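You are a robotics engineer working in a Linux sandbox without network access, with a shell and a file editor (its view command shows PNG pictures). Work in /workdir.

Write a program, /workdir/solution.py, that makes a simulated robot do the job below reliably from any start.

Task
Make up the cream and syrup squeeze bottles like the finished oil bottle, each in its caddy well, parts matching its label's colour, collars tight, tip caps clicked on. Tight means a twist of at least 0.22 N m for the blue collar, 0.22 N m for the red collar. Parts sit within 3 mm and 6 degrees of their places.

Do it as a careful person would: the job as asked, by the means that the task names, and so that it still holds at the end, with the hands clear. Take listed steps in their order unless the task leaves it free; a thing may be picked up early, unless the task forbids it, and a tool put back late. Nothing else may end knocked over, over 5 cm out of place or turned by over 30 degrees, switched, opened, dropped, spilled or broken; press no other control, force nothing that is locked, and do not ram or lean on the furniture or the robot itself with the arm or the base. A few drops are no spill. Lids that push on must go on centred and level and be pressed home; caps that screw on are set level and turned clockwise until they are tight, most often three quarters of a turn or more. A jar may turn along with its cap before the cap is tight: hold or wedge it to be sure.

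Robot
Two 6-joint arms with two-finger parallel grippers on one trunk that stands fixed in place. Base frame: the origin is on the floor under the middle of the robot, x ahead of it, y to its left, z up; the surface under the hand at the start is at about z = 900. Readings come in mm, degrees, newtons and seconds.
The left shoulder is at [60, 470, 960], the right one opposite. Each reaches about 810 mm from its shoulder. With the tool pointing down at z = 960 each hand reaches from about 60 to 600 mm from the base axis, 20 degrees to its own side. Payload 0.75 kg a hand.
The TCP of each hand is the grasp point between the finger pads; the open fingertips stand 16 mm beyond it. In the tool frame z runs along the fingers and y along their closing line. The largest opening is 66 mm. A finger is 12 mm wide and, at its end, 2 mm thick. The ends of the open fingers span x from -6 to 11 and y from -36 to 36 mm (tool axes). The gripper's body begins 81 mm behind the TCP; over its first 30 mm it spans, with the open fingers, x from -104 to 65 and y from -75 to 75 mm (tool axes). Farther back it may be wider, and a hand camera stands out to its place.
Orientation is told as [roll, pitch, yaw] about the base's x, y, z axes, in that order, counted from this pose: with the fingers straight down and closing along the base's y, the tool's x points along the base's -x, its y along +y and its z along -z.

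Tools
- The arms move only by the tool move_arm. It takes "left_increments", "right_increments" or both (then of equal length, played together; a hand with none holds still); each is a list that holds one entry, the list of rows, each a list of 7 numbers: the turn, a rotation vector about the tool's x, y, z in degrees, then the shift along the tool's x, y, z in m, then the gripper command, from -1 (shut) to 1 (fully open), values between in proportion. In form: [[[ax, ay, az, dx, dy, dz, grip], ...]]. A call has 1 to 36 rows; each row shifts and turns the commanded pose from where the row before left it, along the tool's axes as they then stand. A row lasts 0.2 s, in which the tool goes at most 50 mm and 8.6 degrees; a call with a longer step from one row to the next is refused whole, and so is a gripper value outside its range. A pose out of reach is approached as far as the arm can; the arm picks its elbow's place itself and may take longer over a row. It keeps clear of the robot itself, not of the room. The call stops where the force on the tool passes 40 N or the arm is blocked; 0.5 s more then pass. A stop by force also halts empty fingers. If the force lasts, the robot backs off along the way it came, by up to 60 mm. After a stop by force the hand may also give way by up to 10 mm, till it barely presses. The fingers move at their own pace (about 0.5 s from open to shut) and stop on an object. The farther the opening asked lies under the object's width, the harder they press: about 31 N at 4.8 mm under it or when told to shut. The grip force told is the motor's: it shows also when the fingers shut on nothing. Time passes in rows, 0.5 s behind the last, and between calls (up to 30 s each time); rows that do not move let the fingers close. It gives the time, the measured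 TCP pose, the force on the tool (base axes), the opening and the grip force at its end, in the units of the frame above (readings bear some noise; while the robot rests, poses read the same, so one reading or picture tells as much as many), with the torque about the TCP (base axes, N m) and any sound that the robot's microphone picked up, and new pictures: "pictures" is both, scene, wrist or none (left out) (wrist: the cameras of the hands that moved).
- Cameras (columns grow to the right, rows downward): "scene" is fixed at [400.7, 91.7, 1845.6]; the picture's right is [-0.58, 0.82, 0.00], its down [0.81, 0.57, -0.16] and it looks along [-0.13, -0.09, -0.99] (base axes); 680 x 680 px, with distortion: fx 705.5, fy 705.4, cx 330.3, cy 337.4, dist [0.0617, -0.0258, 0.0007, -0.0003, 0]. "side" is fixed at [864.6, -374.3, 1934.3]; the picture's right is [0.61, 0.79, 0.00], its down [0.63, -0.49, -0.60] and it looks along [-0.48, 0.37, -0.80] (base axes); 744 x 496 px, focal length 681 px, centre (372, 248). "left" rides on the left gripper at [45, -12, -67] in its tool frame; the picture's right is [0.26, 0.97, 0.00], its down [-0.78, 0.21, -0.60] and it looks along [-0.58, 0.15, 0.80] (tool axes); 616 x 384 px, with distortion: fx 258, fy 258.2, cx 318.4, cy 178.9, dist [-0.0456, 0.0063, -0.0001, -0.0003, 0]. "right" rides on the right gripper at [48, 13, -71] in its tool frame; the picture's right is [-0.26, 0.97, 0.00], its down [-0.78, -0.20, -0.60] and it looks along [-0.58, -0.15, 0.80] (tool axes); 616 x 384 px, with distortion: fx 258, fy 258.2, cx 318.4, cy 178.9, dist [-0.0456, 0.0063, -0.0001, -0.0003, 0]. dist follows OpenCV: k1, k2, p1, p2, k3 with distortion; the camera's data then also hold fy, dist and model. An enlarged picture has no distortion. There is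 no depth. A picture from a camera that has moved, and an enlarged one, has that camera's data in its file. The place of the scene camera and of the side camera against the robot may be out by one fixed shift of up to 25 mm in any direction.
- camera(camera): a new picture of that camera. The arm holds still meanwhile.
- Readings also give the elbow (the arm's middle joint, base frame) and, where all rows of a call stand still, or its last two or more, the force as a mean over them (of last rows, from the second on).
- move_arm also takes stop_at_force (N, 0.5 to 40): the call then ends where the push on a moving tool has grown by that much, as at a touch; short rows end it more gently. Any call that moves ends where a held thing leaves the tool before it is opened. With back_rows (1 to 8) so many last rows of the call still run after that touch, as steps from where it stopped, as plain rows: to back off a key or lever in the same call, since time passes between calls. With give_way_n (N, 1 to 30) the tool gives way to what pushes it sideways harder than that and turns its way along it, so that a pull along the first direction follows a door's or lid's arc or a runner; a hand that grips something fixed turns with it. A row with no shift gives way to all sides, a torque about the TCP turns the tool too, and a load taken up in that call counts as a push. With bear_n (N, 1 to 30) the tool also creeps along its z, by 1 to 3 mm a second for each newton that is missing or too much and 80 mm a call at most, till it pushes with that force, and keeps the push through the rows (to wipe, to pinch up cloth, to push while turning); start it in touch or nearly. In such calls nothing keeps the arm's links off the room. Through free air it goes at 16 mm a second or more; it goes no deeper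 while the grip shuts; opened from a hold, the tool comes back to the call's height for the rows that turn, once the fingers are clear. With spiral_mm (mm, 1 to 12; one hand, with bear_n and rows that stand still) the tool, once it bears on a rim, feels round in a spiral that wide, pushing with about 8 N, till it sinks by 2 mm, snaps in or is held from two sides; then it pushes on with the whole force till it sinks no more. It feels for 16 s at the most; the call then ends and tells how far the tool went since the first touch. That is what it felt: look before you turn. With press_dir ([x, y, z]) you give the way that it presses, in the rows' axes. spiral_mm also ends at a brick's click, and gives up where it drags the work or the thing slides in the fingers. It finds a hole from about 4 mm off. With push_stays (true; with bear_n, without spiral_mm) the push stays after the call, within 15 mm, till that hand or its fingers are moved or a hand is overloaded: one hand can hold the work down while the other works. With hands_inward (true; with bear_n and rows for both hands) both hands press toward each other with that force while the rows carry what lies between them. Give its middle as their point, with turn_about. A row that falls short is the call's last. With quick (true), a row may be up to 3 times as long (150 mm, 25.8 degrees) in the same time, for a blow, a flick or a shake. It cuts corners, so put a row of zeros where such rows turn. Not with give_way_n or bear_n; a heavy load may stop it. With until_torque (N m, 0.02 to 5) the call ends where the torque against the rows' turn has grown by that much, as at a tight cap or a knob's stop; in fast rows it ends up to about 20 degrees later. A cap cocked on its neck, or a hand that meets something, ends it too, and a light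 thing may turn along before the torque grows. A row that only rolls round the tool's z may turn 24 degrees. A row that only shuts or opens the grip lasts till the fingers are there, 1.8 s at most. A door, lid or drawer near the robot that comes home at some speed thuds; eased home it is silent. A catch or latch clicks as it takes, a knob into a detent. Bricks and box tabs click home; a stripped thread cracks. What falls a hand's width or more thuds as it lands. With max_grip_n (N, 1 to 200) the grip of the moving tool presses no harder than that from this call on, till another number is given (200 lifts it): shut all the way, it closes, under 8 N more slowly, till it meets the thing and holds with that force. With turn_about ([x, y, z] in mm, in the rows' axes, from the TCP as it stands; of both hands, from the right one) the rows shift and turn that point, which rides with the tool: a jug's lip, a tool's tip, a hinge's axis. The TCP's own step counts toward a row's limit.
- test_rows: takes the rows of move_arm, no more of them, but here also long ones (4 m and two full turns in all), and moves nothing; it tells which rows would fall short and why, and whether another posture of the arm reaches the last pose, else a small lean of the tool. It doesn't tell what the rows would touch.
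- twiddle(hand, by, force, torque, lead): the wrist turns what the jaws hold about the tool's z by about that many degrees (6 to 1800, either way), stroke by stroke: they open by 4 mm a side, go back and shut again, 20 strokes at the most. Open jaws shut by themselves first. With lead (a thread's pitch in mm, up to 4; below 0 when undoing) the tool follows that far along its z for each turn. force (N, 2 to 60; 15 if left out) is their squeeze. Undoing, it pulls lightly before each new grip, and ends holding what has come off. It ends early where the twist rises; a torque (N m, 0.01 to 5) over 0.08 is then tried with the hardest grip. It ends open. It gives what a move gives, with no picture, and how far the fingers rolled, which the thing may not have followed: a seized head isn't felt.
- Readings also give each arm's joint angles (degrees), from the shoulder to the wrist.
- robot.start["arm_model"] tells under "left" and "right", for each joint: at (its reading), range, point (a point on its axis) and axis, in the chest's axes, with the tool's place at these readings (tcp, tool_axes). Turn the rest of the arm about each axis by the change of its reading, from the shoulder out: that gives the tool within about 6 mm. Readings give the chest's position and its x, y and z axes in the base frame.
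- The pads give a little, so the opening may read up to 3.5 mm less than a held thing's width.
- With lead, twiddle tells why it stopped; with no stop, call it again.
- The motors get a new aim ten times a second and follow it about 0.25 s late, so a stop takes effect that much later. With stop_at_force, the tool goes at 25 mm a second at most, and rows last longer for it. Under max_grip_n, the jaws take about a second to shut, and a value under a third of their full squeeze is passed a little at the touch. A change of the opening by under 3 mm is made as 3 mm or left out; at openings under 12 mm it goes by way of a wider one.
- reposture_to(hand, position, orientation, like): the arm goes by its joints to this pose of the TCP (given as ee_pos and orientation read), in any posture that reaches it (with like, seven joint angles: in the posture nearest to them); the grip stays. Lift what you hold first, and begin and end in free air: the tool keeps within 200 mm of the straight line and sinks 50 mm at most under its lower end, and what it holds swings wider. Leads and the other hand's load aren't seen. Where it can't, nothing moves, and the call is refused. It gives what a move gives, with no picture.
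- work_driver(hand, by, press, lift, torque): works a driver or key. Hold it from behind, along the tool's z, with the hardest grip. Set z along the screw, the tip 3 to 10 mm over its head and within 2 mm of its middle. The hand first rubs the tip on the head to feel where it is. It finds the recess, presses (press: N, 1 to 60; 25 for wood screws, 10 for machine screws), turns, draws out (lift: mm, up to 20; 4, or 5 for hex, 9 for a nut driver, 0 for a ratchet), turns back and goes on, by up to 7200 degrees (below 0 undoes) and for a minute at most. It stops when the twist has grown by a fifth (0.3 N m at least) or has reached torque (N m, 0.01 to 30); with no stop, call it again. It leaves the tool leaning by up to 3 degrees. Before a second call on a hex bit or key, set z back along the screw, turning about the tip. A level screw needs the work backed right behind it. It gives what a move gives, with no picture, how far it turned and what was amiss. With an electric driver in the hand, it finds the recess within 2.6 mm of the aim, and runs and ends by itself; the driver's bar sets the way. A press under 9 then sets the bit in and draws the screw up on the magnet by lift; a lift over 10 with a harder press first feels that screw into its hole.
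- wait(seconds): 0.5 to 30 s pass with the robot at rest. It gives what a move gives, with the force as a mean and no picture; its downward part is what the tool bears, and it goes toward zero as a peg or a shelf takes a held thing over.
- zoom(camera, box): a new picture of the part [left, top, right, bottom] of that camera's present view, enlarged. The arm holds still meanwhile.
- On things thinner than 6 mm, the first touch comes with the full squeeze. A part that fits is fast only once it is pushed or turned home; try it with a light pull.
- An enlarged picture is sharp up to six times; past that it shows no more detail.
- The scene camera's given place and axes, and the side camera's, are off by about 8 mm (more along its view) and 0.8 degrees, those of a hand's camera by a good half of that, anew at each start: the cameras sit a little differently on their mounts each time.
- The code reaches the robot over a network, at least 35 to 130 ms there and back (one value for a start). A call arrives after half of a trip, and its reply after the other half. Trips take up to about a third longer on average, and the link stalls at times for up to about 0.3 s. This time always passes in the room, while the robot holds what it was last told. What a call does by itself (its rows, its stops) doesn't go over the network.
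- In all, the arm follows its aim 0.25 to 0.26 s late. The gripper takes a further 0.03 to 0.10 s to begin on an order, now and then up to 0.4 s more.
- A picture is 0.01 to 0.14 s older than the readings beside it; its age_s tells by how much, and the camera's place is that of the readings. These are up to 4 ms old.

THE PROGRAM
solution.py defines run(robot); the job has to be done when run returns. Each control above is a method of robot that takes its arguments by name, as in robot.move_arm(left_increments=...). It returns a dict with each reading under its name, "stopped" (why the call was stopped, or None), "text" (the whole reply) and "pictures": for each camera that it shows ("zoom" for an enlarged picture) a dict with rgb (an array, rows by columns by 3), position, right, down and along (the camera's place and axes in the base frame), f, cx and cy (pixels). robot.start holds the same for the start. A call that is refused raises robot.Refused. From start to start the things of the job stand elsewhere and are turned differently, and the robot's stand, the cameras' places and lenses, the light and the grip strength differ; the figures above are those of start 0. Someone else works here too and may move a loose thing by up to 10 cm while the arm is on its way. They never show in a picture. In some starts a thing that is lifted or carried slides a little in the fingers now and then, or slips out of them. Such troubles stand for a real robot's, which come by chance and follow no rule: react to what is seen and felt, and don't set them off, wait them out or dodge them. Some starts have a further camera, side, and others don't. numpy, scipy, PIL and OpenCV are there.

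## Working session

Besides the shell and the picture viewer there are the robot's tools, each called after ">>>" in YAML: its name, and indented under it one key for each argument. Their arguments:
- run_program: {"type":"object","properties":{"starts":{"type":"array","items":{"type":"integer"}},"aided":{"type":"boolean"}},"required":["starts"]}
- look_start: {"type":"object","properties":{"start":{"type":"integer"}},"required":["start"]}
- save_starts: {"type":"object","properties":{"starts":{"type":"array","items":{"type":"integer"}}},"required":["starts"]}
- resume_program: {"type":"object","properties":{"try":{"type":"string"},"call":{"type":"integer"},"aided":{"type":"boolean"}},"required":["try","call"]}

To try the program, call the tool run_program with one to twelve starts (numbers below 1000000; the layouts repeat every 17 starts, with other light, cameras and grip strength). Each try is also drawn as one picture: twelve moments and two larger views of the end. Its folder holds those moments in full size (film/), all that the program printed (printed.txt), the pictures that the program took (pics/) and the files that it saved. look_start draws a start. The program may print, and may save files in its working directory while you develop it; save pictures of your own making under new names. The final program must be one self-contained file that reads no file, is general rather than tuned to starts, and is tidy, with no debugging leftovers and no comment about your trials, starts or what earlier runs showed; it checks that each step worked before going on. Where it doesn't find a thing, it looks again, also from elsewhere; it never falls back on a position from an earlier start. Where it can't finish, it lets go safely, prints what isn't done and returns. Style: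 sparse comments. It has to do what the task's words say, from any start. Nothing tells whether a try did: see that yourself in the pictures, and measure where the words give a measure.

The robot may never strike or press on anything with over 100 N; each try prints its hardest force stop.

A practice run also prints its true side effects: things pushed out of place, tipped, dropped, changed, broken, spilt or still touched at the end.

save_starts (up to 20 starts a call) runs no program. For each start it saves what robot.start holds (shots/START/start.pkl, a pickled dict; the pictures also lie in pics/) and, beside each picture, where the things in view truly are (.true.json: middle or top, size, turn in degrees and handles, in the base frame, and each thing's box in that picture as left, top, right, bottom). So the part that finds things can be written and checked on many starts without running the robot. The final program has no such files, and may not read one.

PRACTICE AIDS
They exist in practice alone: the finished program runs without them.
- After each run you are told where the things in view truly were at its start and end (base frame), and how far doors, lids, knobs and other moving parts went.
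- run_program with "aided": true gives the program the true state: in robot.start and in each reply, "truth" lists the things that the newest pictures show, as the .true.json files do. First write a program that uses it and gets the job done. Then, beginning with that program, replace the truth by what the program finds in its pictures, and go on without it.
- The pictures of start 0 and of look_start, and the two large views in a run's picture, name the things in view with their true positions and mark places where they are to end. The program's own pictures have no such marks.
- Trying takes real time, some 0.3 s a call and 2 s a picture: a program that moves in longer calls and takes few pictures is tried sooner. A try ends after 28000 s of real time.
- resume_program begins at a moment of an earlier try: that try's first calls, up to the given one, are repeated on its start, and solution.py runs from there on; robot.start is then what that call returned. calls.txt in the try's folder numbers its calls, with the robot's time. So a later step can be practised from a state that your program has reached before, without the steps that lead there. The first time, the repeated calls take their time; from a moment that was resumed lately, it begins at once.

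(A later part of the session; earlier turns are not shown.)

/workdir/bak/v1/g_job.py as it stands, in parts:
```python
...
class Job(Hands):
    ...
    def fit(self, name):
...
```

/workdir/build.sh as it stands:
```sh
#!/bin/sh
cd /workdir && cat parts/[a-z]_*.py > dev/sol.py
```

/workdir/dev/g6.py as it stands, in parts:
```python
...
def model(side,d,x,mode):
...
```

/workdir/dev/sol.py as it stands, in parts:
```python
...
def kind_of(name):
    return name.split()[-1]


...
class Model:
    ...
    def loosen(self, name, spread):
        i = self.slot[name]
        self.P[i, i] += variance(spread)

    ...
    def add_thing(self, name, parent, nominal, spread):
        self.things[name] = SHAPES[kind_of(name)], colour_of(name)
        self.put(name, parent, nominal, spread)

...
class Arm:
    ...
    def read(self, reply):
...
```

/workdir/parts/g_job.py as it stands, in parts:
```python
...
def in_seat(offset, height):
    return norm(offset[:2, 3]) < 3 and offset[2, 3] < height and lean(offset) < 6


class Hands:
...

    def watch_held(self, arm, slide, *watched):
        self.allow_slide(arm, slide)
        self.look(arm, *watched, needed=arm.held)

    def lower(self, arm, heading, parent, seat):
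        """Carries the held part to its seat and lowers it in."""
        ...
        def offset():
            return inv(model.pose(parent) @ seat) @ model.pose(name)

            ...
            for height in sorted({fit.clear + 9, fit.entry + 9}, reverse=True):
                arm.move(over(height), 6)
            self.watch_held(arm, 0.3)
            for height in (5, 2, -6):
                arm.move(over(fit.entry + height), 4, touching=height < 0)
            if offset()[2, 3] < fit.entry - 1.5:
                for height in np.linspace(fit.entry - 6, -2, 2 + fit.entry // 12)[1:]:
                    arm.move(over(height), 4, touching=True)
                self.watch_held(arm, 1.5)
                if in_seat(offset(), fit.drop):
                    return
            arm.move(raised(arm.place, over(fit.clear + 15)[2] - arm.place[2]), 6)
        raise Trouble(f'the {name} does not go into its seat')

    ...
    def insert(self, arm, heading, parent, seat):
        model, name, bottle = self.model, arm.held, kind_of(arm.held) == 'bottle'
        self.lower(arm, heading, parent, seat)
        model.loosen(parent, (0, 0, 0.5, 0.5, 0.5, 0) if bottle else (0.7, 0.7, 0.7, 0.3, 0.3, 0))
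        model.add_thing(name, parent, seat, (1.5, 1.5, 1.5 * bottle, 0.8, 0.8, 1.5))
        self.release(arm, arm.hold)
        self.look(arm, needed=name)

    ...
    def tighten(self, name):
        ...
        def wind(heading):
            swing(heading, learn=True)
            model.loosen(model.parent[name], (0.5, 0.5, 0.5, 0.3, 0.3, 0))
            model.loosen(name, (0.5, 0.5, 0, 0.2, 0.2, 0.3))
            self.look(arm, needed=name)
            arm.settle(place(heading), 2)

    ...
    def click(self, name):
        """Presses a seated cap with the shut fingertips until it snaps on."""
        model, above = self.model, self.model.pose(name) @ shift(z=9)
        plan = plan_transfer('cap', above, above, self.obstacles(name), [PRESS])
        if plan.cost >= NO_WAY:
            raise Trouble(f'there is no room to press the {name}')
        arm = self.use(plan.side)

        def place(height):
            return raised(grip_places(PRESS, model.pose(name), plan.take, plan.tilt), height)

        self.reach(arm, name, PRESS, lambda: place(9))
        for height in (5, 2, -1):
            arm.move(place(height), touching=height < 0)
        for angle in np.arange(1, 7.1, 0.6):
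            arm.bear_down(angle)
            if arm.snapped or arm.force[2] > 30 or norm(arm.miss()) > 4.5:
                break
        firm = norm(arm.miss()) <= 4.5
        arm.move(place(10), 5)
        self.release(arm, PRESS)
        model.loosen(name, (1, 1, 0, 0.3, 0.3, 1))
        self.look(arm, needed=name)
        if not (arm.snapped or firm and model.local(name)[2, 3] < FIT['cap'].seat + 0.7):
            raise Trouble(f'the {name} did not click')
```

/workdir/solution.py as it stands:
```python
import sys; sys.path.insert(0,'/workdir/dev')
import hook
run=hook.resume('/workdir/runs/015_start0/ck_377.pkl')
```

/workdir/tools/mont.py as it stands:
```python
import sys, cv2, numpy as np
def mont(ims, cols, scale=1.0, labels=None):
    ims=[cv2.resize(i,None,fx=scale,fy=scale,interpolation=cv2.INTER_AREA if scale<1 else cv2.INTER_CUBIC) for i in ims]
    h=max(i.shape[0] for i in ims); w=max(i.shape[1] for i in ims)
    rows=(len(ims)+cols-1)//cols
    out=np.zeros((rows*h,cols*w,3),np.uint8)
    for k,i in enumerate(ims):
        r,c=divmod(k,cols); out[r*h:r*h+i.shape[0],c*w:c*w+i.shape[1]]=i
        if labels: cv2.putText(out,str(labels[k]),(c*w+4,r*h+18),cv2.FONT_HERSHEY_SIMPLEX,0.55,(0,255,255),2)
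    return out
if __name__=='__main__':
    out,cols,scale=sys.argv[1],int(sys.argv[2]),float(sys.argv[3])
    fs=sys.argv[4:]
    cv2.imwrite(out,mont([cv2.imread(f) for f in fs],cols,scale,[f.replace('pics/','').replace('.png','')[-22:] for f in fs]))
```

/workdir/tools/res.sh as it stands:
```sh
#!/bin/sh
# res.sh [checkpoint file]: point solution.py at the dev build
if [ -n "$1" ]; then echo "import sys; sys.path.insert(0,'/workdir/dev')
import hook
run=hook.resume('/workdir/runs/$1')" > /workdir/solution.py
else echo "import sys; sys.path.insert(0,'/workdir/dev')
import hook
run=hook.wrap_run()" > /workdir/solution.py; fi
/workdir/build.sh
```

View /workdir/runs/016_start0/film.png

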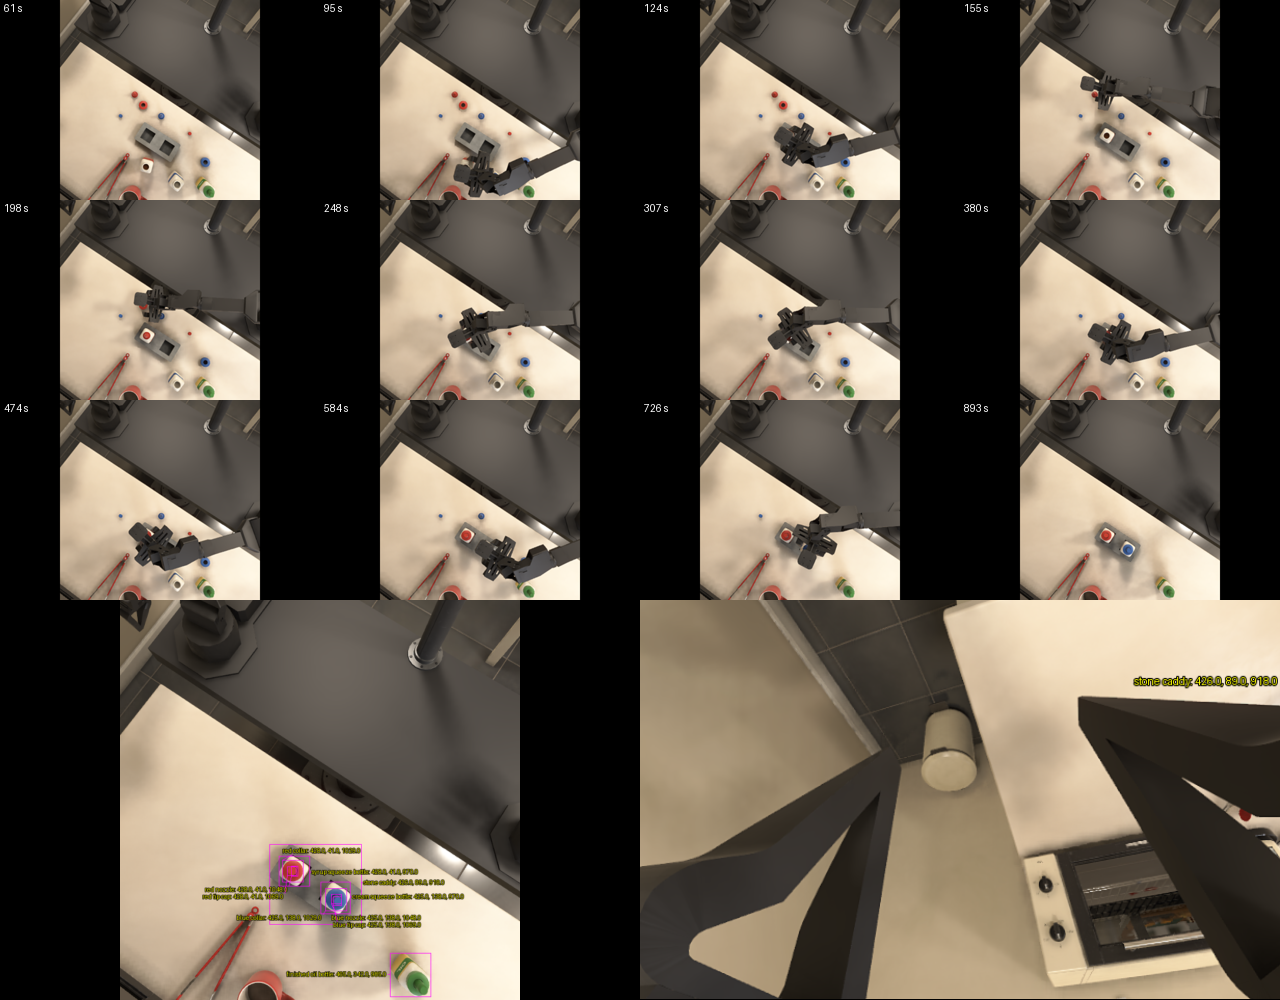

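```bash
cd /workdir && awk '/^\[(59[0-9]|60[0-9]|61[0-3]|62[6-9]|63[0-9]|64[0-9]|65[0-9]) /' runs/016_start0/log.txt | cut -c1-190 | sed 's/miss/m/'; python3 tools/mont.py view/a.png 2 1 runs/016_start0/dbg/118.jpg runs/016_start0/dbg/119.jpg runs/016_start0/dbg/120.jpg runs/016_start0/dbg/117.jpg
```

```text
[590 799s]     l 1 [ 423.9  145.9 1041.6  -92.    28. ] m [-0.2   0.33 -2.29] turn 0.4 F [-8.   3.2  0.2] Tz 0.17 w37.8 -+-++- 
[592 804s]     l 14 [ 420.2  141.8 1042.6    8.    28. ] m [-0.13  0.02  0.05] turn 0.3 F [-2.6  2.6  0.5] Tz 0.05 w51.8 ++--++ 
[593 804s]   pic110 left ccad:1.00/0.2 goil:0.92/0.2 bcol:0.83/0.3 rcol:1.00/0.2 bnoz:0.99/0.4 bbot:0.72/0.2 rbot:0.94/0.2 S3 
[593 804s]     blue collar in blue bottle local [ -0.42  -0.19 112.93] lean 0.5 | at [ 423.75  142.49 1021.11] lean 0.2 | true [425.0, 137.0] z1021.0 yaw -36 tilt 0
[594 806s]     l 1 [ 420.1  142.  1042.6    8.    28. ] m [0.44 0.02 0.07] turn 0.5 F [-6.4  7.  -2.9] Tz -0.03 w51.8 -+-++- 
[596 808s]     l 1 [ 420.1  142.3 1041.5    3.    28. ] m [ 0.07  0.14 -0.84] turn 0.2 F [  7.3 -10.    3.7] Tz 0.14 w38.0 --++-- 
[597 809s]     l 1 [ 420.1  142.6 1041.5   -2.    28. ] m [-0.18  0.31 -0.87] turn 0.2 F [ 6.2 -8.4  4.1] Tz 0.12 w38.0 --++-- 
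[598 810s]     l 1 [ 420.1  142.9 1041.5   -7.    28. ] m [-0.35  0.27 -1.19] turn 0.3 F [ 6.6 -9.1  3.9] Tz 0.13 w38.0 --++-- 
[599 811s]     l 1 [ 420.2  143.2 1041.4  -12.    28. ] m [-0.67  0.06 -0.99] turn 0.4 F [ 6.6 -7.9  4.1] Tz 0.14 w38.0 --++-- 
[600 812s]     l 1 [ 420.3  143.5 1041.4  -17.    28. ] m [-0.79 -0.02 -0.77] turn 0.3 F [ 7.  -8.2  3.2] Tz 0.14 w38.0 --++-- 
[601 813s]     l 1 [ 420.4  143.8 1041.3  -22.    28. ] m [-0.86 -0.13 -0.92] turn 0.4 F [ 8.1 -8.2  2.8] Tz 0.19 w38.0 --++-- 
[602 814s]     l 1 [ 420.5  144.1 1041.3  -27.    28. ] m [-0.85 -0.22 -1.16] turn 0.9 F [ 8.4 -7.8  2.3] Tz 0.27 w38.0 --++-- 
[603 815s]     l 1 [ 420.7  144.4 1041.2  -32.    28. ] m [-1.01 -0.13 -0.97] turn 1.3 F [ 3.4 -5.1  0.2] Tz 0.34 w38.0 --++-- 
[604 816s]     l 1 [ 420.8  144.7 1041.2  -37.    28. ] m [-1.37  0.56 -0.79] turn 1.4 F [ 8.2 -8.3  2.7] Tz 0.34 w37.8 --++-- 
[605 817s]     l 1 [ 421.   144.9 1041.2  -42.    28. ] m [-1.34  0.69 -0.69] turn 2.0 F [ 7.1 -8.1  0. ] Tz 0.48 w37.8 --+++- 
[606 818s]     l 1 [ 420.8  144.7 1042.2  -37.    28. ] m [ 0.11  0.6  -0.02] turn 0.4 F [ 1.4 -1.  -4.7] Tz -0.03 w37.8 +---++ 
[608 821s]     l 5 [ 420.1  142.6 1042.2   -2.    28. ] m [0.12 0.99 0.26] turn 0.2 F [-7.8  8.3 -4.6] Tz -0.08 w51.8 ++--++ 
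[609 821s]   pic111 left ccad:1.00/0.2 goil:0.85/0.2 bcol:0.84/0.7 rcol:1.00/0.2 bnoz:0.84/0.7 bbot:0.95/0.5 rbot:0.92/0.2 S10 
[609 821s]     blue collar in blue bottle local [ -0.34  -0.18 112.66] lean 0.6 | at [ 423.57  143.31 1020.83] lean 0.2 | true [425.0, 138.0] z1021.0 yaw -72 tilt 0
[610 823s]     l 1 [ 420.   143.5 1042.3   -2.    28. ] m [ 0.56  1.41 -0.35] turn 0.2 F [-3.7  3.5 -1.6] Tz -0.04 w51.8 -+-++- 
[611 824s]     l 1 [ 420.   143.5 1042.3   -2.    28. ] m [-0.31  0.28  0.37] turn 0.2 F [-4.4  5.1 -2.2] Tz -0.05 w51.8 -+-++- 
[612 825s]     l 2 [ 415.3  143.6 1053.1   -2.    28. ] m [-0.46 -1.12  0.89] turn 0.4 F [ 1.3 -0.5 -5.1] Tz -0.05 w51.8 +--++- 
[613 827s]     l 4 [ 398.8  144.2 1087.    -2.    28. ] m [-0.95 -0.12 -0.27] turn 0.5 F [ 0.9 -1.3 -4.7] Tz -0.03 w51.8 +--++- 
[613 827s] == transfer blue cap {'cost': 1.8, 'side': 'left', 'grip': 12.5, 'tilt': 42.0, 'take': -33.4, 'put': -41.9, 'spot': None} (checkpoint 613) real 580s cpu 53s pics 46
[626 849s]   pic115 left ccad:1.00/0.4 bcol:0.91/0.4 rcol:0.95/0.3 bnoz:1.00/0.4 rnoz:0.94/0.3 bbot:0.91/0.5 rbot:0.95/0.3 bcap:0.72/1.2 rcap:1.00/0.3 S4 
[626 849s]     blue cap in left tool local [11.63 -0.5  18.03] lean 137.1 | at [ 370.2   193.59 1093.12] lean 1.7 | true [374.0, 188.0] z1093.0 yaw 154 tilt 0
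[626 849s]     blue nozzle in blue bottle local [ -0.2    0.02 114.72] lean 0.1 | at [ 423.07  143.37 1022.89] lean 0.6 | true [425.0, 138.0] z1023.0 yaw 2 tilt 0
[627 852s]     l 5 [ 420.9  146.9 1108.6  -41.9   42.9] m [ 2.   -0.93  1.48] turn 0.6 F [-5.6  5.  -3. ] Tz -0.03 w13.5 ++-+-- 
[628 852s]   pic116 left bcol:0.95/0.3 rcol:0.99/0.3 bnoz:0.96/0.3 rnoz:0.95/0.4 rbot:0.86/0.3 bcap:0.70/0.5 rcap:1.00/0.4 S4 
[628 852s]     blue cap in left tool local [11.48 -0.04 18.24] lean 137.6 | at [ 421.86  145.2  1086.03] lean 0.3 | true [424.0, 139.0] z1086.0 yaw 154 tilt 0
[628 852s]     blue nozzle in blue bottle local [ -0.19   0.01 114.72] lean 0.1 | at [ 423.08  143.39 1022.89] lean 0.6 | true [425.0, 138.0] z1023.0 yaw 2 tilt 0
[629 854s]     l 1 [ 420.5  146.6 1102.7  -41.9   42.4] m [-0.93  0.18 -2.75] turn 0.6 F [ 0.9 -0.3  4.9] Tz -0.03 w13.5 +++--- 
[630 854s]   pic117 left bcol:0.93/0.2 rcol:0.96/0.3 bnoz:0.89/0.2 rnoz:0.95/0.3 rbot:0.84/0.3 bcap:0.75/0.1 rcap:1.00/0.3 S5 
[630 854s]     blue cap in left tool local [11.46 -0.01 18.34] lean 137.4 | at [ 424.33  143.6  1084.02] lean 0.4 | true [426.0, 138.0] z1084.0 yaw 154 tilt 1
[631 856s]     l 1 [ 420.3  146.6 1098.8  -41.9   42.6] m [-0.17 -0.32 -0.45] turn 0.4 F [0.6 0.6 4.6] Tz -0.01 w13.5 +++--+ 
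[632 856s]     l 1 [ 420.3  146.6 1095.8  -41.9   42.6] m [ 0.51  0.69 -0.49] turn 0.3 F [-0.8 -0.1  4.6] Tz -0.01 w13.5 -+++-- 
[633 858s]     l 2 [ 420.2  146.5 1087.8  -41.9   42.6] m [-0.51 -0.91  1.27] turn 0.3 F [ 1.7 -0.2  3.9] Tz -0.03 w13.5 -++--+ T
[634 859s]     l 2 [ 420.2  146.5 1083.3  -41.9   42.6] m [ 0.86 -0.05  0.2 ] turn 0.4 F [ 0.5 -0.8  5.7] Tz -0.02 w13.5 ++++-- T
[635 860s]     l 2 [ 420.2  146.4 1078.8  -41.9   42.6] m [-1.32  1.07 -3.8 ] turn 0.8 F [ 1.9 -0.9 10. ] Tz -0.03 w13.5 +++--+ T
[636 860s]   pic118 left rcol:0.95/0.3 rnoz:1.00/0.3 rbot:0.95/0.4 bcap:0.86/0.4 rcap:0.82/0.4 S2 FAILED {'blue collar': 0.77, 'blue bottle': 0.06, 'blue nozzle': 0.18}
[637 860s]   pic119 left  S0 FAILED {'blue collar': 0.79}
[637 860s]   pic120 retrace left blue collar True 0.96
[637 860s]     blue cap in left tool local [11.28 -0.03 18.71] lean 137.7 | at [ 424.74  142.45 1061.39] lean 1.0 | true [427.0, 137.0] z1061.0 yaw 154 tilt 1
[639 865s]     l 2 [ 415.2  151.  1088.1  -41.9   42.6] m [-1.24 -0.12  0.56] turn 0.4 F [ 4.  -4.3 -2.5] Tz 0.04 w36.5 ---++- 
[640 867s]     l 4 [ 397.6  166.8 1116.9  -41.9   42.6] m [ 0.93 -0.75  1.38] turn 0.4 F [ 2.5 -2.1 -4.6] Tz 0.02 w36.5 +---+- 
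[641 867s]   pic121 left bcol:0.75/0.7 rcol:0.93/0.4 bnoz:1.00/0.4 rnoz:0.95/0.4 bbot:0.71/0.4 rbot:0.92/0.4 bcap:0.96/1.7 rcap:1.00/0.4 S21 
[641 867s]     blue cap in blue nozzle local [-0.    0.39 37.98] lean 1.1 | at [ 423.46  143.78 1060.88] lean 0.4 | true [425.0, 138.0] z1061.0 yaw 149 tilt 0
[641 867s] == click blue cap (checkpoint 641) real 650s cpu 62s pics 55
[643 870s]     l 2 [ 401.9  163.1 1141.9  -41.9   35. ] m [-0.37 -0.87  1.73] turn 0.3 F [-6.9  3.7 -5.7] Tz 0.04 w0.0 -+--++ 
[644 870s]   pic122 left bcol:0.91/0.9 rcol:1.00/0.3 bnoz:0.93/0.5 rnoz:0.91/0.3 rbot:0.99/0.3 bcap:0.98/0.3 rcap:0.99/0.3 S11 
[644 870s]     blue cap in blue nozzle local [-0.17  0.27 37.99] lean 0.6 | at [ 423.6   143.61 1060.9 ] lean 0.3 | true [425.0, 138.0] z1061.0 yaw 149 tilt 0
[645 873s]     l 3 [ 412.9  153.4 1121.5  -41.9   35. ] m [-0.12  0.61 -2.27] turn 0.2 F [0.6 0.3 3.9] Tz -0.05 w0.0 +++--+ 
[646 874s]     l 2 [ 418.   148.8 1111.7  -41.9   35. ] m [-0.04  0.5  -0.03] turn 0.2 F [-0.2  0.4  4.7] Tz -0.03 w0.0 +++--+ 
[647 875s]     l 1 [ 421.4  145.7 1105.1  -41.9   35. ] m [-0.84  0.19 -0.12] turn 0.2 F [-0.1 -1.1  4.3] Tz -0.02 w0.0 -+++-- 
[648 876s]     l 1 [ 421.4  145.7 1101.1  -41.9   35. ] m [-0.55 -0.18 -1.11] turn 0.2 F [0.4 0.6 3.2] Tz -0.05 w0.0 +++--+ 
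[649 877s]     l 1 [ 421.4  145.7 1098.1  -41.9   35. ] m [0.21 0.6  0.45] turn 0.3 F [1.4 0.1 5.2] Tz -0.01 w0.0 +++--+ 
[650 878s]     l 1 [ 421.4  145.7 1095.1  -41.9   35. ] m [-1.21  1.81 -2.15] turn 0.2 F [ 2.5 -3.4 10.6] Tz 0.00 w0.0 -+++-- T
[651 879s] !! stopped=None | left joints allow a turn about the tool's z of: [170.0, -170.0] heard: snap
[651 879s]     bear 1.0 m [-0.17  0.62 -0.44] F [ 2.5 -3.8 17.9] True
[652 880s]     l 3 [ 421.4  145.7 1106.1  -41.9   35. ] m [ 0.4  -1.33  3.52] turn 0.4 F [-6.4  5.9 -5.5] Tz 0.02 w0.0 -+--++ 
[653 881s]     l 2 [ 417.2  149.5 1116.3  -41.9   35. ] m [0.32 0.05 1.66] turn 0.2 F [ 3.7 -3.6 -1.2] Tz 0.00 w0.0 --++-+ 
[654 883s]     l 4 [ 402.2  162.9 1148.   -41.9   35. ] m [-0.71 -0.45 -0.49] turn 0.3 F [ 1.5 -0.9 -5. ] Tz 0.07 w0.0 ----+- 
[655 883s]   pic123 left bcol:0.95/0.3 rcol:1.00/0.2 bnoz:0.83/0.2 rnoz:0.90/0.2 rbot:0.96/0.2 bcap:0.95/0.5 rcap:0.97/0.2 S7 
[655 883s]     blue cap in blue nozzle local [-0.23  0.38 37.51] lean 0.7 | at [ 423.57  143.57 1060.42] lean 0.3 | true [425.0, 138.0] z1060.0 yaw 149 tilt 0
[656 884s] == inspect  (checkpoint 656) real 676s cpu 65s pics 57
[657 887s]     l 6 [ 381.7   74.  1098.7  -13.4   42. ] m [ 0.59  0.89 -0.87] turn 0.1 F [-3.6  7.2 -3.3] Tz -0.03 w16.0 ++--++ 
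[658 887s]   pic124 left bcol:0.90/0.4 rcol:0.90/0.5 bnoz:0.94/0.4 rnoz:0.82/0.5 bbot:0.71/0.8 rbot:0.68/0.7 bcap:1.00/0.7 rcap:0.96/0.5 S18 
[659 893s]     l 17 [ 230.  450. 1160.    0.   10.] m [ 0.23  0.19 -0.62] turn 0.3 F [ 2.1 -2.3 -4.4] Tz 0.07 w16.0 ---++- 
[659 893s] end real 688s cpu 67s pics 58
```

View /workdir/view/a.png

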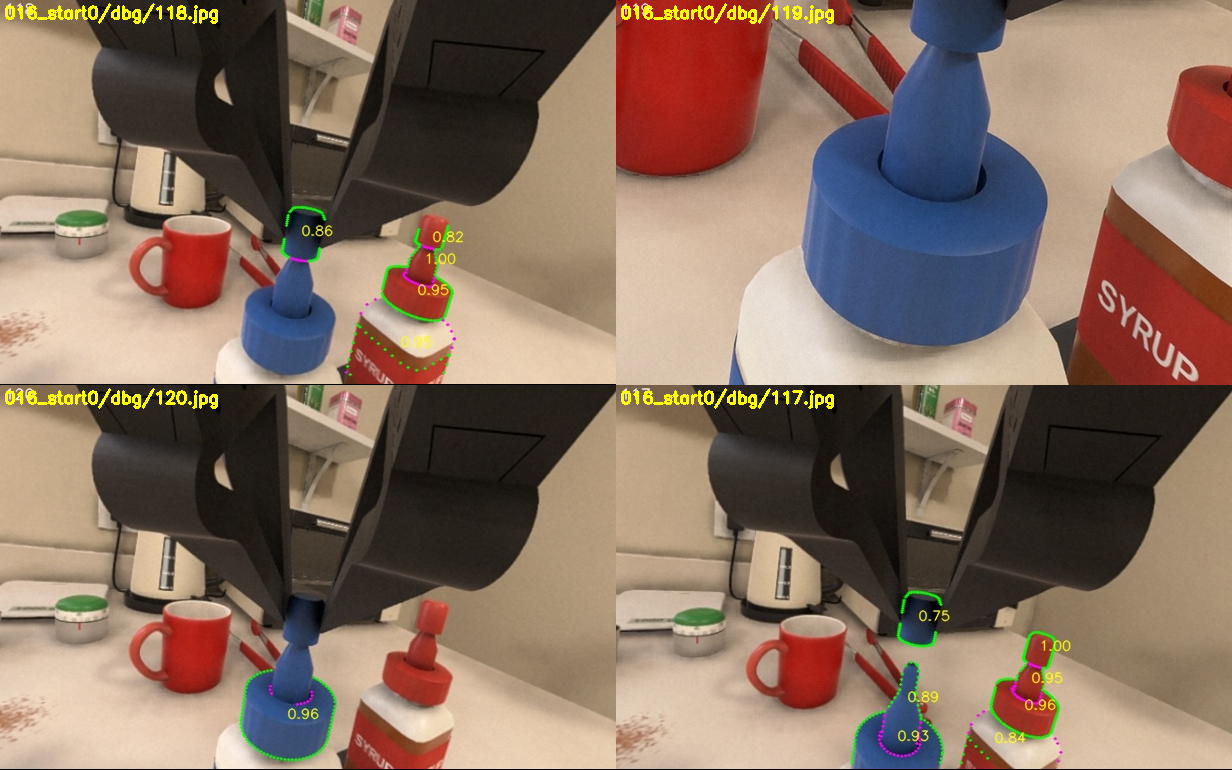

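```bash
cd /workdir && python3 - <<'EOF'
def sub(fn,a,b,n=1):
    s=open(fn).read(); assert s.count(a)>=1,(fn,a); open(fn,'w').write(s.replace(a,b,n))
g='parts/g_job.py'
sub(g,'''    def watch_held(''','''    def jostle(self, name):
        """Work on a part may have rocked its bottle in the well, or nudged the caddy."""
        self.model.loosen('caddy', (0, 0, 0.3, 0.3, 0.3, 0))
        if kind_of(name) != 'bottle':
            self.model.loosen(name.split()[0] + ' bottle', (0.7, 0.7, 0.7, 0.3, 0.3, 0))

    def watch_held(''')
sub(g,'''                self.watch_held(arm, 1.5)
                if in_seat(offset(), fit.drop):
                    return
''','''            self.jostle(name)
            self.watch_held(arm, 1.5)
            self.jostle(name)
            if in_seat(offset(), fit.drop):
                return
''')
sub(g,'''        model, name, bottle = self.model, arm.held, kind_of(arm.held) == 'bottle'
        self.lower(arm, heading, parent, seat)
        model.loosen(parent, (0, 0, 0.5, 0.5, 0.5, 0) if bottle else (0.7, 0.7, 0.7, 0.3, 0.3, 0))
        model.add_thing(name, parent, seat, (1.5, 1.5, 1.5 * bottle, 0.8, 0.8, 1.5))
''','''        name = arm.held
        self.lower(arm, heading, parent, seat)
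        self.model.add_thing(name, parent, seat, (1.5, 1.5, 1.5 * (kind_of(name) == 'bottle'), 0.8, 0.8, 1.5))
''')
sub(g,'''            model.loosen(model.parent[name], (0.5, 0.5, 0.5, 0.3, 0.3, 0))
''','''            self.jostle(name)
''')
sub(g,'''        model.loosen(name, (1, 1, 0, 0.3, 0.3, 1))
''','''        self.jostle(name)
        model.loosen(name, (1, 1, 0, 0.3, 0.3, 1))
''')
sub(g,"FIT['cap'].seat + 0.7","FIT['cap'].seat + 1.1")
EOF
tools/res.sh; cat > tools/sum.sh <<'EOF'
#!/bin/sh
# sum.sh NNN: the notable lines of each try of a batch
for d in /workdir/runs/$1*; do echo "--- $(basename $d)"; grep -E '!!|TROUBLE|CRASH|retrace|end real' $d/log.txt | sed "s/left joints allow[^]]*\]//; s/right joints allow[^]]*\]//" | grep -v 'heard: snap' | cut -c1-${2:-200}; echo "snaps $(grep -c 'heard: snap' $d/log.txt) plans $(grep '== transfer' $d/log.txt | sed -E "s/.*transfer (.)[a-z]* (..)[a-z]* .*'cost': ([0-9]*).*'side': '(.).*'tilt': ([0-9]*).*'spot': (.).*/\1\2:\4\5c\3\6/; s/N$//" | tr '\n' ' ')"; done
EOF
chmod +x tools/sum.sh
```

```text
(no output)
```

>>> run_program:
  starts: [205,206,208,214,215,219]
  aided: true

```text
start 205: the program ran to its end; ended at 777 s after 518 calls; force stops 0; side effects: none; picture: runs/017_start205/film.png
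truly, at the start (base frame, mm): stone caddy middle [486.0, 63.0, 918.0], turned -88.0 degrees; cream squeeze bottle middle [334.0, 375.0, 962.0], turned -115.0 degrees; blue nozzle middle [392.0, 139.0, 925.0], turned -38.0 degrees; syrup squeeze bottle middle [421.0, -116.0, 962.0], turned -10.0 degrees; red nozzle middle [510.0, -150.0, 925.0], turned -40.0 degrees; blue collar middle [345.0, 23.0, 908.0], turned 171.0 degrees; blue tip cap middle [378.0, 95.0, 909.0], turned 178.0 degrees; red collar middle [297.0, -67.0, 908.0], turned -130.0 degrees; red tip cap middle [421.0, -184.0, 909.0], turned 105.0 degrees; finished oil bottle middle [465.0, 342.0, 985.0], turned -96.0 degrees; top baking cabinet drawer middle [477.0, -170.0, 779.0], slid to 0.0 (shut 0.0, open 475.0); mug middle [660.0, 140.0, 947.0], turned 110.0 degrees
truly, at the end (base frame, mm): stone caddy middle [486.0, 63.0, 918.0], turned -88.0 degrees; cream squeeze bottle middle [485.0, 112.0, 970.0], turned -178.0 degrees; blue nozzle middle [485.0, 111.0, 1048.0], turned -44.0 degrees; syrup squeeze bottle middle [488.0, 15.0, 970.0], turned 4.0 degrees; red nozzle middle [487.0, 15.0, 1048.0], turned 9.0 degrees; blue collar middle [485.0, 112.0, 1029.0], turned 174.0 degrees; blue tip cap middle [485.0, 111.0, 1069.0], turned -160.0 degrees; red collar middle [488.0, 15.0, 1029.0], turned -96.0 degrees; red tip cap middle [487.0, 15.0, 1069.0], turned 87.0 degrees; finished oil bottle middle [465.0, 342.0, 985.0], turned -96.0 degrees; steel vanilla cup middle [615.0, 482.0, 953.0], turned -90.0 degrees
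truly, parts that move: top baking cabinet drawer slides from 0 (shut) to 475 (open) mm: 0 at the start, 0 to 0 on the way, 0 at the end; toaster oven temperature dial turns from 0 (shut) to 270 (open) degrees: 0 at the start, 0 to 0 on the way, 0 at the end; toaster oven timer dial turns from 0 (shut) to 270 (open) degrees: 0 at the start, 0 to 0 on the way, 0 at the end; toaster oven door turns from 0 (shut) to 88 (open) degrees: -0 at the start, -0 to -0 on the way, -0 at the end; dial turns from 0 (shut) to 355 (open) degrees: 0 at the start, 0 to 0 on the way, 0 at the end; second baking cabinet drawer slides from 0 (shut) to 475 (open) mm: 0 at the start, 0 to 0 on the way, 0 at the end
Trouble: the red cap does not show where it should.
Both bottles are made up.
[518 777s] end real 1489s cpu 152s pics 122

start 206: the program ran to its end; ended at 1119 s after 697 calls; force stops 1, the hardest at 40 N; side effects: none; picture: runs/017_start206/film.png
truly, at the start (base frame, mm): stone caddy middle [444.0, 110.0, 918.0], turned 86.0 degrees; cream squeeze bottle middle [380.0, 271.0, 962.0], turned 156.0 degrees; blue nozzle middle [337.0, 80.0, 925.0], turned 102.0 degrees; syrup squeeze bottle middle [421.0, -68.0, 962.0], turned 78.0 degrees; red nozzle middle [394.0, -204.0, 925.0], turned -160.0 degrees; blue collar middle [375.0, 362.0, 908.0], turned -46.0 degrees; blue tip cap middle [367.0, -3.0, 909.0], turned -158.0 degrees; red collar middle [289.0, 285.0, 908.0], turned 0.0 degrees; red tip cap middle [510.0, -65.0, 909.0], turned -163.0 degrees; finished oil bottle middle [465.0, 392.0, 985.0], turned -96.0 degrees; top baking cabinet drawer middle [477.0, -120.0, 779.0], slid to 0.0 (shut 0.0, open 475.0); mug middle [660.0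, 190.0, 947.0], turned 110.0 degrees
truly, at the end (base frame, mm): stone caddy middle [444.0, 110.0, 918.0], turned 86.0 degrees; cream squeeze bottle middle [441.0, 62.0, 970.0], turned 176.0 degrees; blue nozzle middle [441.0, 62.0, 1048.0], turned 115.0 degrees; syrup squeeze bottle middle [447.0, 158.0, 970.0], turned 177.0 degrees; red nozzle middle [448.0, 158.0, 1048.0], turned -151.0 degrees; blue collar middle [441.0, 62.0, 1029.0], turned -101.0 degrees; blue tip cap middle [326.0, 212.0, 909.0], turned 179.0 degrees; red collar middle [447.0, 158.0, 1029.0], turned -13.0 degrees; red tip cap middle [448.0, 158.0, 1069.0], turned -161.0 degrees; finished oil bottle middle [465.0, 392.0, 985.0], turned -96.0 degrees; steel vanilla cup middle [615.0, 532.0, 953.0], turned -90.0 degrees
truly, parts that move: top baking cabinet drawer slides from 0 (shut) to 475 (open) mm: 0 at the start, 0 to 0 on the way, 0 at the end; toaster oven temperature dial turns from 0 (shut) to 270 (open) degrees: 0 at the start, 0 to 0 on the way, 0 at the end; toaster oven timer dial turns from 0 (shut) to 270 (open) degrees: 0 at the start, 0 to 0 on the way, 0 at the end; toaster oven door turns from 0 (shut) to 88 (open) degrees: -0 at the start, -0 to -0 on the way, -0 at the end; dial turns from 0 (shut) to 355 (open) degrees: 0 at the start, 0 to 0 on the way, 0 at the end; second baking cabinet drawer slides from 0 (shut) to 475 (open) mm: 0 at the start, 0 to 0 on the way, 0 at the end; right crockery cupboard door turns from 0 (shut) to 108 (open) degrees: 0 at the start, 0 to 0 on the way, 0 at the end
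Trouble: stopped in row 4 (left hand): the force on the tool passed its limit at 40 N (the readings are from after the stop); the commanded pose is now the measured one.
Trouble: the red nozzle does not show where it should.
Trouble: the red cap does not show where it should.
Trouble: the red cap does not show where it should.
Trouble: the red cap does not show where it should.
Trouble: the red cap does not show where it should.
Trouble: the red cap does not show where it should.
Trouble: the red cap does not show where it should.
Trouble: the red cap does not show where it should.
Trouble: the red cap does not show where it should.
Trouble: the red cap does not show where it should.
Trouble: the red cap does not show where it should.
Trouble: the red cap does not show where it should.
Not done: blue cap.
[697 1119s] end real 1972s cpu 256s pics 207

start 208: the program ran to its end; ended at 992 s after 628 calls; force stops 0; side effects: none; picture: runs/017_start208/film.png
truly, at the start (base frame, mm): stone caddy middle [465.0, 70.0, 918.0], turned 104.0 degrees; cream squeeze bottle middle [429.0, 327.0, 962.0], turned 106.0 degrees; blue nozzle middle [371.0, 228.0, 925.0], turned 81.0 degrees; syrup squeeze bottle middle [364.0, -109.0, 962.0], turned 158.0 degrees; red nozzle middle [501.0, -152.0, 925.0], turned 57.0 degrees; blue collar middle [339.0, 21.0, 908.0], turned -105.0 degrees; blue tip cap middle [342.0, 274.0, 909.0], turned -61.0 degrees; red collar middle [492.0, -78.0, 908.0], turned 41.0 degrees; red tip cap middle [434.0, -102.0, 909.0], turned -160.0 degrees; finished oil bottle middle [515.0, 292.0, 985.0], turned -96.0 degrees; top baking cabinet drawer middle [527.0, -220.0, 779.0], slid to 0.0 (shut 0.0, open 475.0)
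truly, at the end (base frame, mm): stone caddy middle [463.0, 70.0, 918.0], turned 102.0 degrees; cream squeeze bottle middle [473.0, 23.0, 970.0], turned 13.0 degrees; blue nozzle middle [473.0, 23.0, 1048.0], turned 103.0 degrees; syrup squeeze bottle middle [453.0, 118.0, 970.0], turned 103.0 degrees; red nozzle middle [453.0, 118.0, 1048.0], turned 103.0 degrees; blue collar middle [473.0, 23.0, 1029.0], turned -96.0 degrees; blue tip cap middle [473.0, 23.0, 1069.0], turned -76.0 degrees; red collar middle [453.0, 118.0, 1029.0], turned 42.0 degrees; red tip cap middle [453.0, 118.0, 1069.0], turned -168.0 degrees; finished oil bottle middle [515.0, 292.0, 985.0], turned -96.0 degrees
truly, parts that move: top baking cabinet drawer slides from 0 (shut) to 475 (open) mm: 0 at the start, 0 to 0 on the way, 0 at the end; toaster oven temperature dial turns from 0 (shut) to 270 (open) degrees: 0 at the start, 0 to 0 on the way, 0 at the end; toaster oven door turns from 0 (shut) to 88 (open) degrees: -0 at the start, -0 to -0 on the way, -0 at the end; dial turns from 0 (shut) to 355 (open) degrees: 0 at the start, 0 to 0 on the way, 0 at the end; right crockery cupboard door turns from 0 (shut) to 108 (open) degrees: 0 at the start, 0 to 0 on the way, 0 at the end; second baking cabinet drawer slides from 0 (shut) to 475 (open) mm: 0 at the start, 0 to 0 on the way, 0 at the end
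Trouble: the blue collar does not go into its seat.
Both bottles are made up.
[628 992s] end real 1879s cpu 193s pics 169

start 214: the program ran to its end; ended at 1067 s after 663 calls; force stops 0; side effects: none; picture: runs/017_start214/film.png
truly, at the start (base frame, mm): stone caddy middle [445.0, 30.0, 918.0], turned -90.0 degrees; cream squeeze bottle middle [518.0, -103.0, 962.0], turned 1.0 degrees; blue nozzle middle [521.0, -210.0, 925.0], turned 130.0 degrees; syrup squeeze bottle middle [347.0, -128.0, 962.0], turned -103.0 degrees; red nozzle middle [451.0, -126.0, 925.0], turned 155.0 degrees; blue collar middle [529.0, 97.0, 908.0], turned -69.0 degrees; blue tip cap middle [438.0, 170.0, 909.0], turned -75.0 degrees; red collar middle [284.0, -17.0, 908.0], turned 106.0 degrees; red tip cap middle [350.0, -25.0, 909.0], turned -18.0 degrees; finished oil bottle middle [465.0, 292.0, 985.0], turned -96.0 degrees; mug middle [660.0, 90.0, 947.0], turned 110.0 degrees
truly, at the end (base frame, mm): stone caddy middle [445.0, 30.0, 918.0], turned -90.0 degrees; cream squeeze bottle middle [446.0, 79.0, 970.0], turned 90.0 degrees; blue nozzle middle [446.0, 79.0, 1048.0], turned 166.0 degrees; syrup squeeze bottle middle [445.0, -18.0, 970.0], turned -89.0 degrees; red nozzle middle [446.0, -18.0, 1048.0], turned -173.0 degrees; blue collar middle [446.0, 79.0, 1029.0], turned -147.0 degrees; blue tip cap middle [446.0, 79.0, 1069.0], turned -94.0 degrees; red collar middle [445.0, -18.0, 1029.0], turned 80.0 degrees; red tip cap middle [446.0, -18.0, 1070.0], turned -17.0 degrees; finished oil bottle middle [465.0, 292.0, 985.0], turned -96.0 degrees; steel vanilla cup middle [615.0, 432.0, 953.0], turned -90.0 degrees
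truly, parts that move: top baking cabinet drawer slides from 0 (shut) to 475 (open) mm: 0 at the start, 0 to 0 on the way, 0 at the end; toaster oven temperature dial turns from 0 (shut) to 270 (open) degrees: 0 at the start, 0 to 0 on the way, 0 at the end; toaster oven door turns from 0 (shut) to 88 (open) degrees: -0 at the start, -0 to -0 on the way, -0 at the end; toaster oven timer dial turns from 0 (shut) to 270 (open) degrees: 0 at the start, 0 to 0 on the way, 0 at the end; dial turns from 0 (shut) to 355 (open) degrees: 0 at the start, 0 to 0 on the way, 0 at the end; second baking cabinet drawer slides from 0 (shut) to 475 (open) mm: 0 at the start, 0 to 0 on the way, 0 at the end; right crockery cupboard door turns from 0 (shut) to 108 (open) degrees: 0 at the start, 0 to 0 on the way, 0 at the end
Trouble: the blue nozzle does not show where it should.
Trouble: the blue nozzle does not show where it should.
Trouble: the red nozzle does not show where it should.
Trouble: the red collar does not show where it should.
Trouble: the red collar does not show where it should.
Trouble: the red cap does not show where it should.
Trouble: the red cap does not show where it should.
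Both bottles are made up.
[663 1067s] end real 1916s cpu 248s pics 177

start 215: the program ran to its end; ended at 831 s after 545 calls; force stops 0; side effects: none; picture: runs/017_start215/film.png
truly, at the start (base frame, mm): stone caddy middle [511.0, -60.0, 918.0], turned 73.0 degrees; cream squeeze bottle middle [570.0, 107.0, 962.0], turned -17.0 degrees; blue nozzle middle [479.0, -289.0, 925.0], turned 80.0 degrees; syrup squeeze bottle middle [428.0, -210.0, 962.0], turned -90.0 degrees; red nozzle middle [371.0, -151.0, 925.0], turned 97.0 degrees; blue collar middle [385.0, 134.0, 908.0], turned 142.0 degrees; blue tip cap middle [392.0, -9.0, 909.0], turned -69.0 degrees; red collar middle [393.0, -319.0, 908.0], turned -149.0 degrees; red tip cap middle [541.0, -210.0, 909.0], turned 121.0 degrees; finished oil bottle middle [515.0, 192.0, 985.0], turned -96.0 degrees
truly, at the end (base frame, mm): stone caddy middle [511.0, -60.0, 918.0], turned 73.0 degrees; cream squeeze bottle middle [497.0, -106.0, 970.0], turned -17.0 degrees; blue nozzle middle [497.0, -106.0, 1048.0], turned 84.0 degrees; syrup squeeze bottle middle [525.0, -14.0, 970.0], turned -16.0 degrees; red nozzle middle [525.0, -14.0, 1048.0], turned 80.0 degrees; blue collar middle [497.0, -106.0, 1029.0], turned 109.0 degrees; blue tip cap middle [497.0, -106.0, 1069.0], turned -85.0 degrees; red collar middle [525.0, -14.0, 1029.0], turned -118.0 degrees; red tip cap middle [525.0, -14.0, 1069.0], turned 162.0 degrees; finished oil bottle middle [515.0, 192.0, 985.0], turned -96.0 degrees
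truly, parts that move: top baking cabinet drawer slides from 0 (shut) to 475 (open) mm: 0 at the start, 0 to 0 on the way, 0 at the end; toaster oven door turns from 0 (shut) to 88 (open) degrees: -0 at the start, -0 to -0 on the way, -0 at the end; dial turns from 0 (shut) to 355 (open) degrees: 0 at the start, 0 to 0 on the way, 0 at the end
Both bottles are made up.
[545 831s] end real 1577s cpu 183s pics 129

start 219: the program ran to its end; ended at 832 s after 521 calls; force stops 0; side effects: none; picture: runs/017_start219/film.png
truly, at the start (base frame, mm): stone caddy middle [430.0, -5.0, 918.0], turned -97.0 degrees; cream squeeze bottle middle [325.0, -80.0, 962.0], turned 125.0 degrees; blue nozzle middle [530.0, 201.0, 925.0], turned -120.0 degrees; syrup squeeze bottle middle [496.0, -219.0, 962.0], turned -178.0 degrees; red nozzle middle [303.0, -167.0, 925.0], turned 38.0 degrees; blue collar middle [404.0, 199.0, 908.0], turned -37.0 degrees; blue tip cap middle [283.0, 143.0, 909.0], turned -82.0 degrees; red collar middle [326.0, -242.0, 908.0], turned -16.0 degrees; red tip cap middle [513.0, 66.0, 909.0], turned -35.0 degrees; finished oil bottle middle [465.0, 292.0, 985.0], turned -96.0 degrees; mug middle [660.0, 90.0, 947.0], turned 110.0 degrees; steel vanilla cup middle [615.0, 432.0, 953.0], turned -90.0 degrees; top baking cabinet drawer middle [477.0, -220.0, 779.0], slid to 0.0 (shut 0.0, open 475.0)
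truly, at the end (base frame, mm): stone caddy middle [430.0, -5.0, 918.0], turned -97.0 degrees; cream squeeze bottle middle [436.0, 43.0, 970.0], turned 84.0 degrees; blue nozzle middle [436.0, 43.0, 1048.0], turned 176.0 degrees; syrup squeeze bottle middle [424.0, -52.0, 970.0], turned 174.0 degrees; red nozzle middle [425.0, -52.0, 1048.0], turned 37.0 degrees; blue collar middle [436.0, 43.0, 1029.0], turned -82.0 degrees; blue tip cap middle [436.0, 43.0, 1069.0], turned -77.0 degrees; red collar middle [424.0, -52.0, 1029.0], turned 7.0 degrees; red tip cap middle [425.0, -52.0, 1069.0], turned -109.0 degrees; finished oil bottle middle [465.0, 292.0, 985.0], turned -96.0 degrees
truly, parts that move: top baking cabinet drawer slides from 0 (shut) to 475 (open) mm: 0 at the start, 0 to 0 on the way, 0 at the end; toaster oven temperature dial turns from 0 (shut) to 270 (open) degrees: 0 at the start, 0 to 0 on the way, 0 at the end; toaster oven door turns from 0 (shut) to 88 (open) degrees: -0 at the start, -0 to -0 on the way, -0 at the end; toaster oven timer dial turns from 0 (shut) to 270 (open) degrees: 0 at the start, 0 to 0 on the way, 0 at the end; second baking cabinet drawer slides from 0 (shut) to 475 (open) mm: 0 at the start, 0 to 0 on the way, 0 at the end; dial turns from 0 (shut) to 355 (open) degrees: 0 at the start, 0 to 0 on the way, 0 at the end; right crockery cupboard door turns from 0 (shut) to 108 (open) degrees: 0 at the start, 0 to 0 on the way, 0 at the end
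Trouble: the way to the blue nozzle has changed.
Both bottles are made up.
[521 832s] end real 1540s cpu 152s pics 122
```

```bash
cd /workdir; tools/sum.sh 017
```

```text
--- 017_start205
[235 368s]   pic68 retrace right red cap False 0.35
[235 368s] TROUBLE the red cap does not show where it should
[238 376s]   pic70 retrace right red cap True 0.99
[518 777s] end real 1489s cpu 152s pics 122
snaps 2 plans rbo:r49c4 rno:r42c10 rco:l42c1 rca:r42c2 rca:l42c1 bbo:l35c1 bno:l28c8 bco:l35c0 bca:l35c0 
--- 017_start206
[41 94s] !! stopped=stopped in row 4 (left hand): the force on the tool passed its limit at 40 N (the readings are from after the stop); the commanded pose is now the measured one |  stops so far: 1, 
[41 94s] TROUBLE stopped in row 4 (left hand): the force on the tool passed its limit at 40 N (the readings are from after the stop); the commanded pose is now the measured one
[92 173s]   pic45 retrace left red nozzle False 0.56
[92 173s] TROUBLE the red nozzle does not show where it should
[95 182s]   pic47 retrace left red nozzle False 0.59
[102 192s]   pic49 retrace left red nozzle True 0.93
[346 544s]   pic99 retrace left red cap False 0.43
[349 544s] TROUBLE the red cap does not show where it should
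[354 558s]   pic106 retrace left red cap False 0.00
[361 567s]   pic108 retrace left red cap True 0.95
[537 832s]   pic140 retrace left red cap False 0.33
[539 832s] TROUBLE the red cap does not show where it should
[544 845s]   pic146 retrace left red cap False 0.00
[551 854s]   pic148 retrace left red cap False 0.00
[553 854s] TROUBLE the red cap does not show where it should
[558 872s]   pic154 retrace left red cap True 0.97
[571 892s]   pic160 retrace left red cap False 0.32
[573 892s] TROUBLE the red cap does not show where it should
[578 906s]   pic166 retrace left red cap False 0.00
[585 915s]   pic168 retrace left red cap False 0.00
[587 915s] TROUBLE the red cap does not show where it should
[592 932s]   pic174 retrace left red cap True 0.98
[605 954s]   pic180 retrace left red cap False 0.43
[607 954s] TROUBLE the red cap does not show where it should
[612 967s]   pic186 retrace left red cap False 0.00
[619 976s]   pic188 retrace left red cap False 0.00
[622 976s] TROUBLE the red cap does not show where it should
[627 995s]   pic195 retrace left red cap True 0.95
[640 1017s]   pic201 retrace left red cap False 0.39
[642 1017s] TROUBLE the red cap does not show where it should
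[647 1030s]   pic207 retrace left red cap False 0.00
[654 1040s]   pic209 retrace left red cap False 0.00
[656 1040s] TROUBLE the red cap does not show where it should
[661 1057s]   pic215 retrace left red cap True 1.00
[675 1080s]   pic221 retrace left red cap False 0.30
[679 1080s] TROUBLE the red cap does not show where it should
[684 1095s]   pic229 retrace left red cap False 0.00
[691 1105s]   pic231 retrace left red cap False 0.00
[694 1105s] TROUBLE the red cap does not show where it should
[696 1112s]   pic236 retrace left red cap True 0.87
[697 1119s] end real 1972s cpu 256s pics 207
snaps 1 plans rbo:l42c3 rbo:l35c0 rno:l56c17 rno:l28c8 rco:l28c0 rca:l42c1 bbo:l42c2 bno:l28c8 bno:l28c8 bco:l28c0 bca:l35c1 bca:l35c0 bca:l35c0 bca:l28c0 bca:l28c0 
--- 017_start208
[143 253s] TROUBLE the blue collar does not go into its seat
[315 515s]   pic101 retrace left blue collar True 0.95
[315 515s]   pic102 retrace left red nozzle True 0.96
[324 527s]   pic108 retrace left red nozzle True 0.98
[434 689s]   pic142 retrace right blue collar True 0.72
[628 992s] end real 1879s cpu 193s pics 169
snaps 2 plans bbo:l35c1 bno:l35c8 bco:l35c0 bco:l35c0 bca:l35c1 rbo:l49c3 rno:r56c16 rco:r35c15a rco:l35c0 rca:l42c1 
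--- 017_start214
[91 177s]   pic44 retrace right blue nozzle False 0.57
[91 177s] TROUBLE the blue nozzle does not show where it should
[94 184s]   pic46 retrace right blue nozzle False 0.54
[101 193s]   pic48 retrace right blue nozzle True 0.98
[112 209s]   pic53 retrace right blue nozzle False 0.45
[112 209s] TROUBLE the blue nozzle does not show where it should
[115 217s]   pic55 retrace right blue nozzle False 0.44
[122 227s]   pic57 retrace right blue nozzle True 0.76
[354 571s]   pic104 retrace right blue cap True 0.92
[360 582s]   pic108 retrace right blue cap True 1.00
[368 592s]   pic111 retrace right blue cap True 0.91
[374 598s]   pic115 retrace right blue cap True 0.96
[380 609s]   pic119 retrace right red nozzle False 0.01
[382 609s] TROUBLE the red nozzle does not show where it should
[411 651s]   pic132 retrace right blue cap True 0.92
[427 678s]   pic139 retrace right red collar False 0.57
[427 678s] TROUBLE the red collar does not show where it should
[430 688s]   pic141 retrace right red collar False 0.51
[437 697s]   pic143 retrace right red collar True 0.91
[456 725s]   pic151 retrace right red collar False 0.55
[456 725s] TROUBLE the red collar does not show where it should
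[459 737s]   pic153 retrace right red collar True 0.79
[604 965s]   pic182 retrace right red cap False 0.53
[604 965s] TROUBLE the red cap does not show where it should
[607 974s]   pic184 retrace right red cap True 0.85
[625 998s]   pic190 retrace right red cap False 0.47
[625 998s] TROUBLE the red cap does not show where it should
[628 1007s]   pic192 retrace right red cap True 1.00
[663 1067s] end real 1916s cpu 248s pics 177
snaps 2 plans bco:l21c19a bbo:r49c4 bno:r42c11 bno:r42c11 bno:l28c8 bco:l35c0 bca:l35c0 rbo:r35c1 rno:r28c8 rno:r28c8 rco:r35c0 rco:r35c0 rco:r35c0 rca:r35c0 rca:r35c0 rca:r35c0 
--- 017_start215
[545 831s] end real 1577s cpu 183s pics 129
snaps 2 plans rbo:r42c1 rno:r42c10 rco:r42c2 rca:r42c5 bbo:l35c46a bbo:r35c0 bno:r28c7 bco:r35c0 bca:r35c0 
--- 017_start219
[314 521s]   pic86 retrace left blue nozzle False 0.04
[315 521s] TROUBLE the way to the blue nozzle has changed
[521 832s] end real 1540s cpu 152s pics 122
snaps 2 plans rbo:r35c2 rno:r28c8 rco:r35c0 rca:l21c24a rca:l42c1 bbo:l35c1 bno:l28c9 bno:l21c9 bco:l35c0 bca:l28c0 
```

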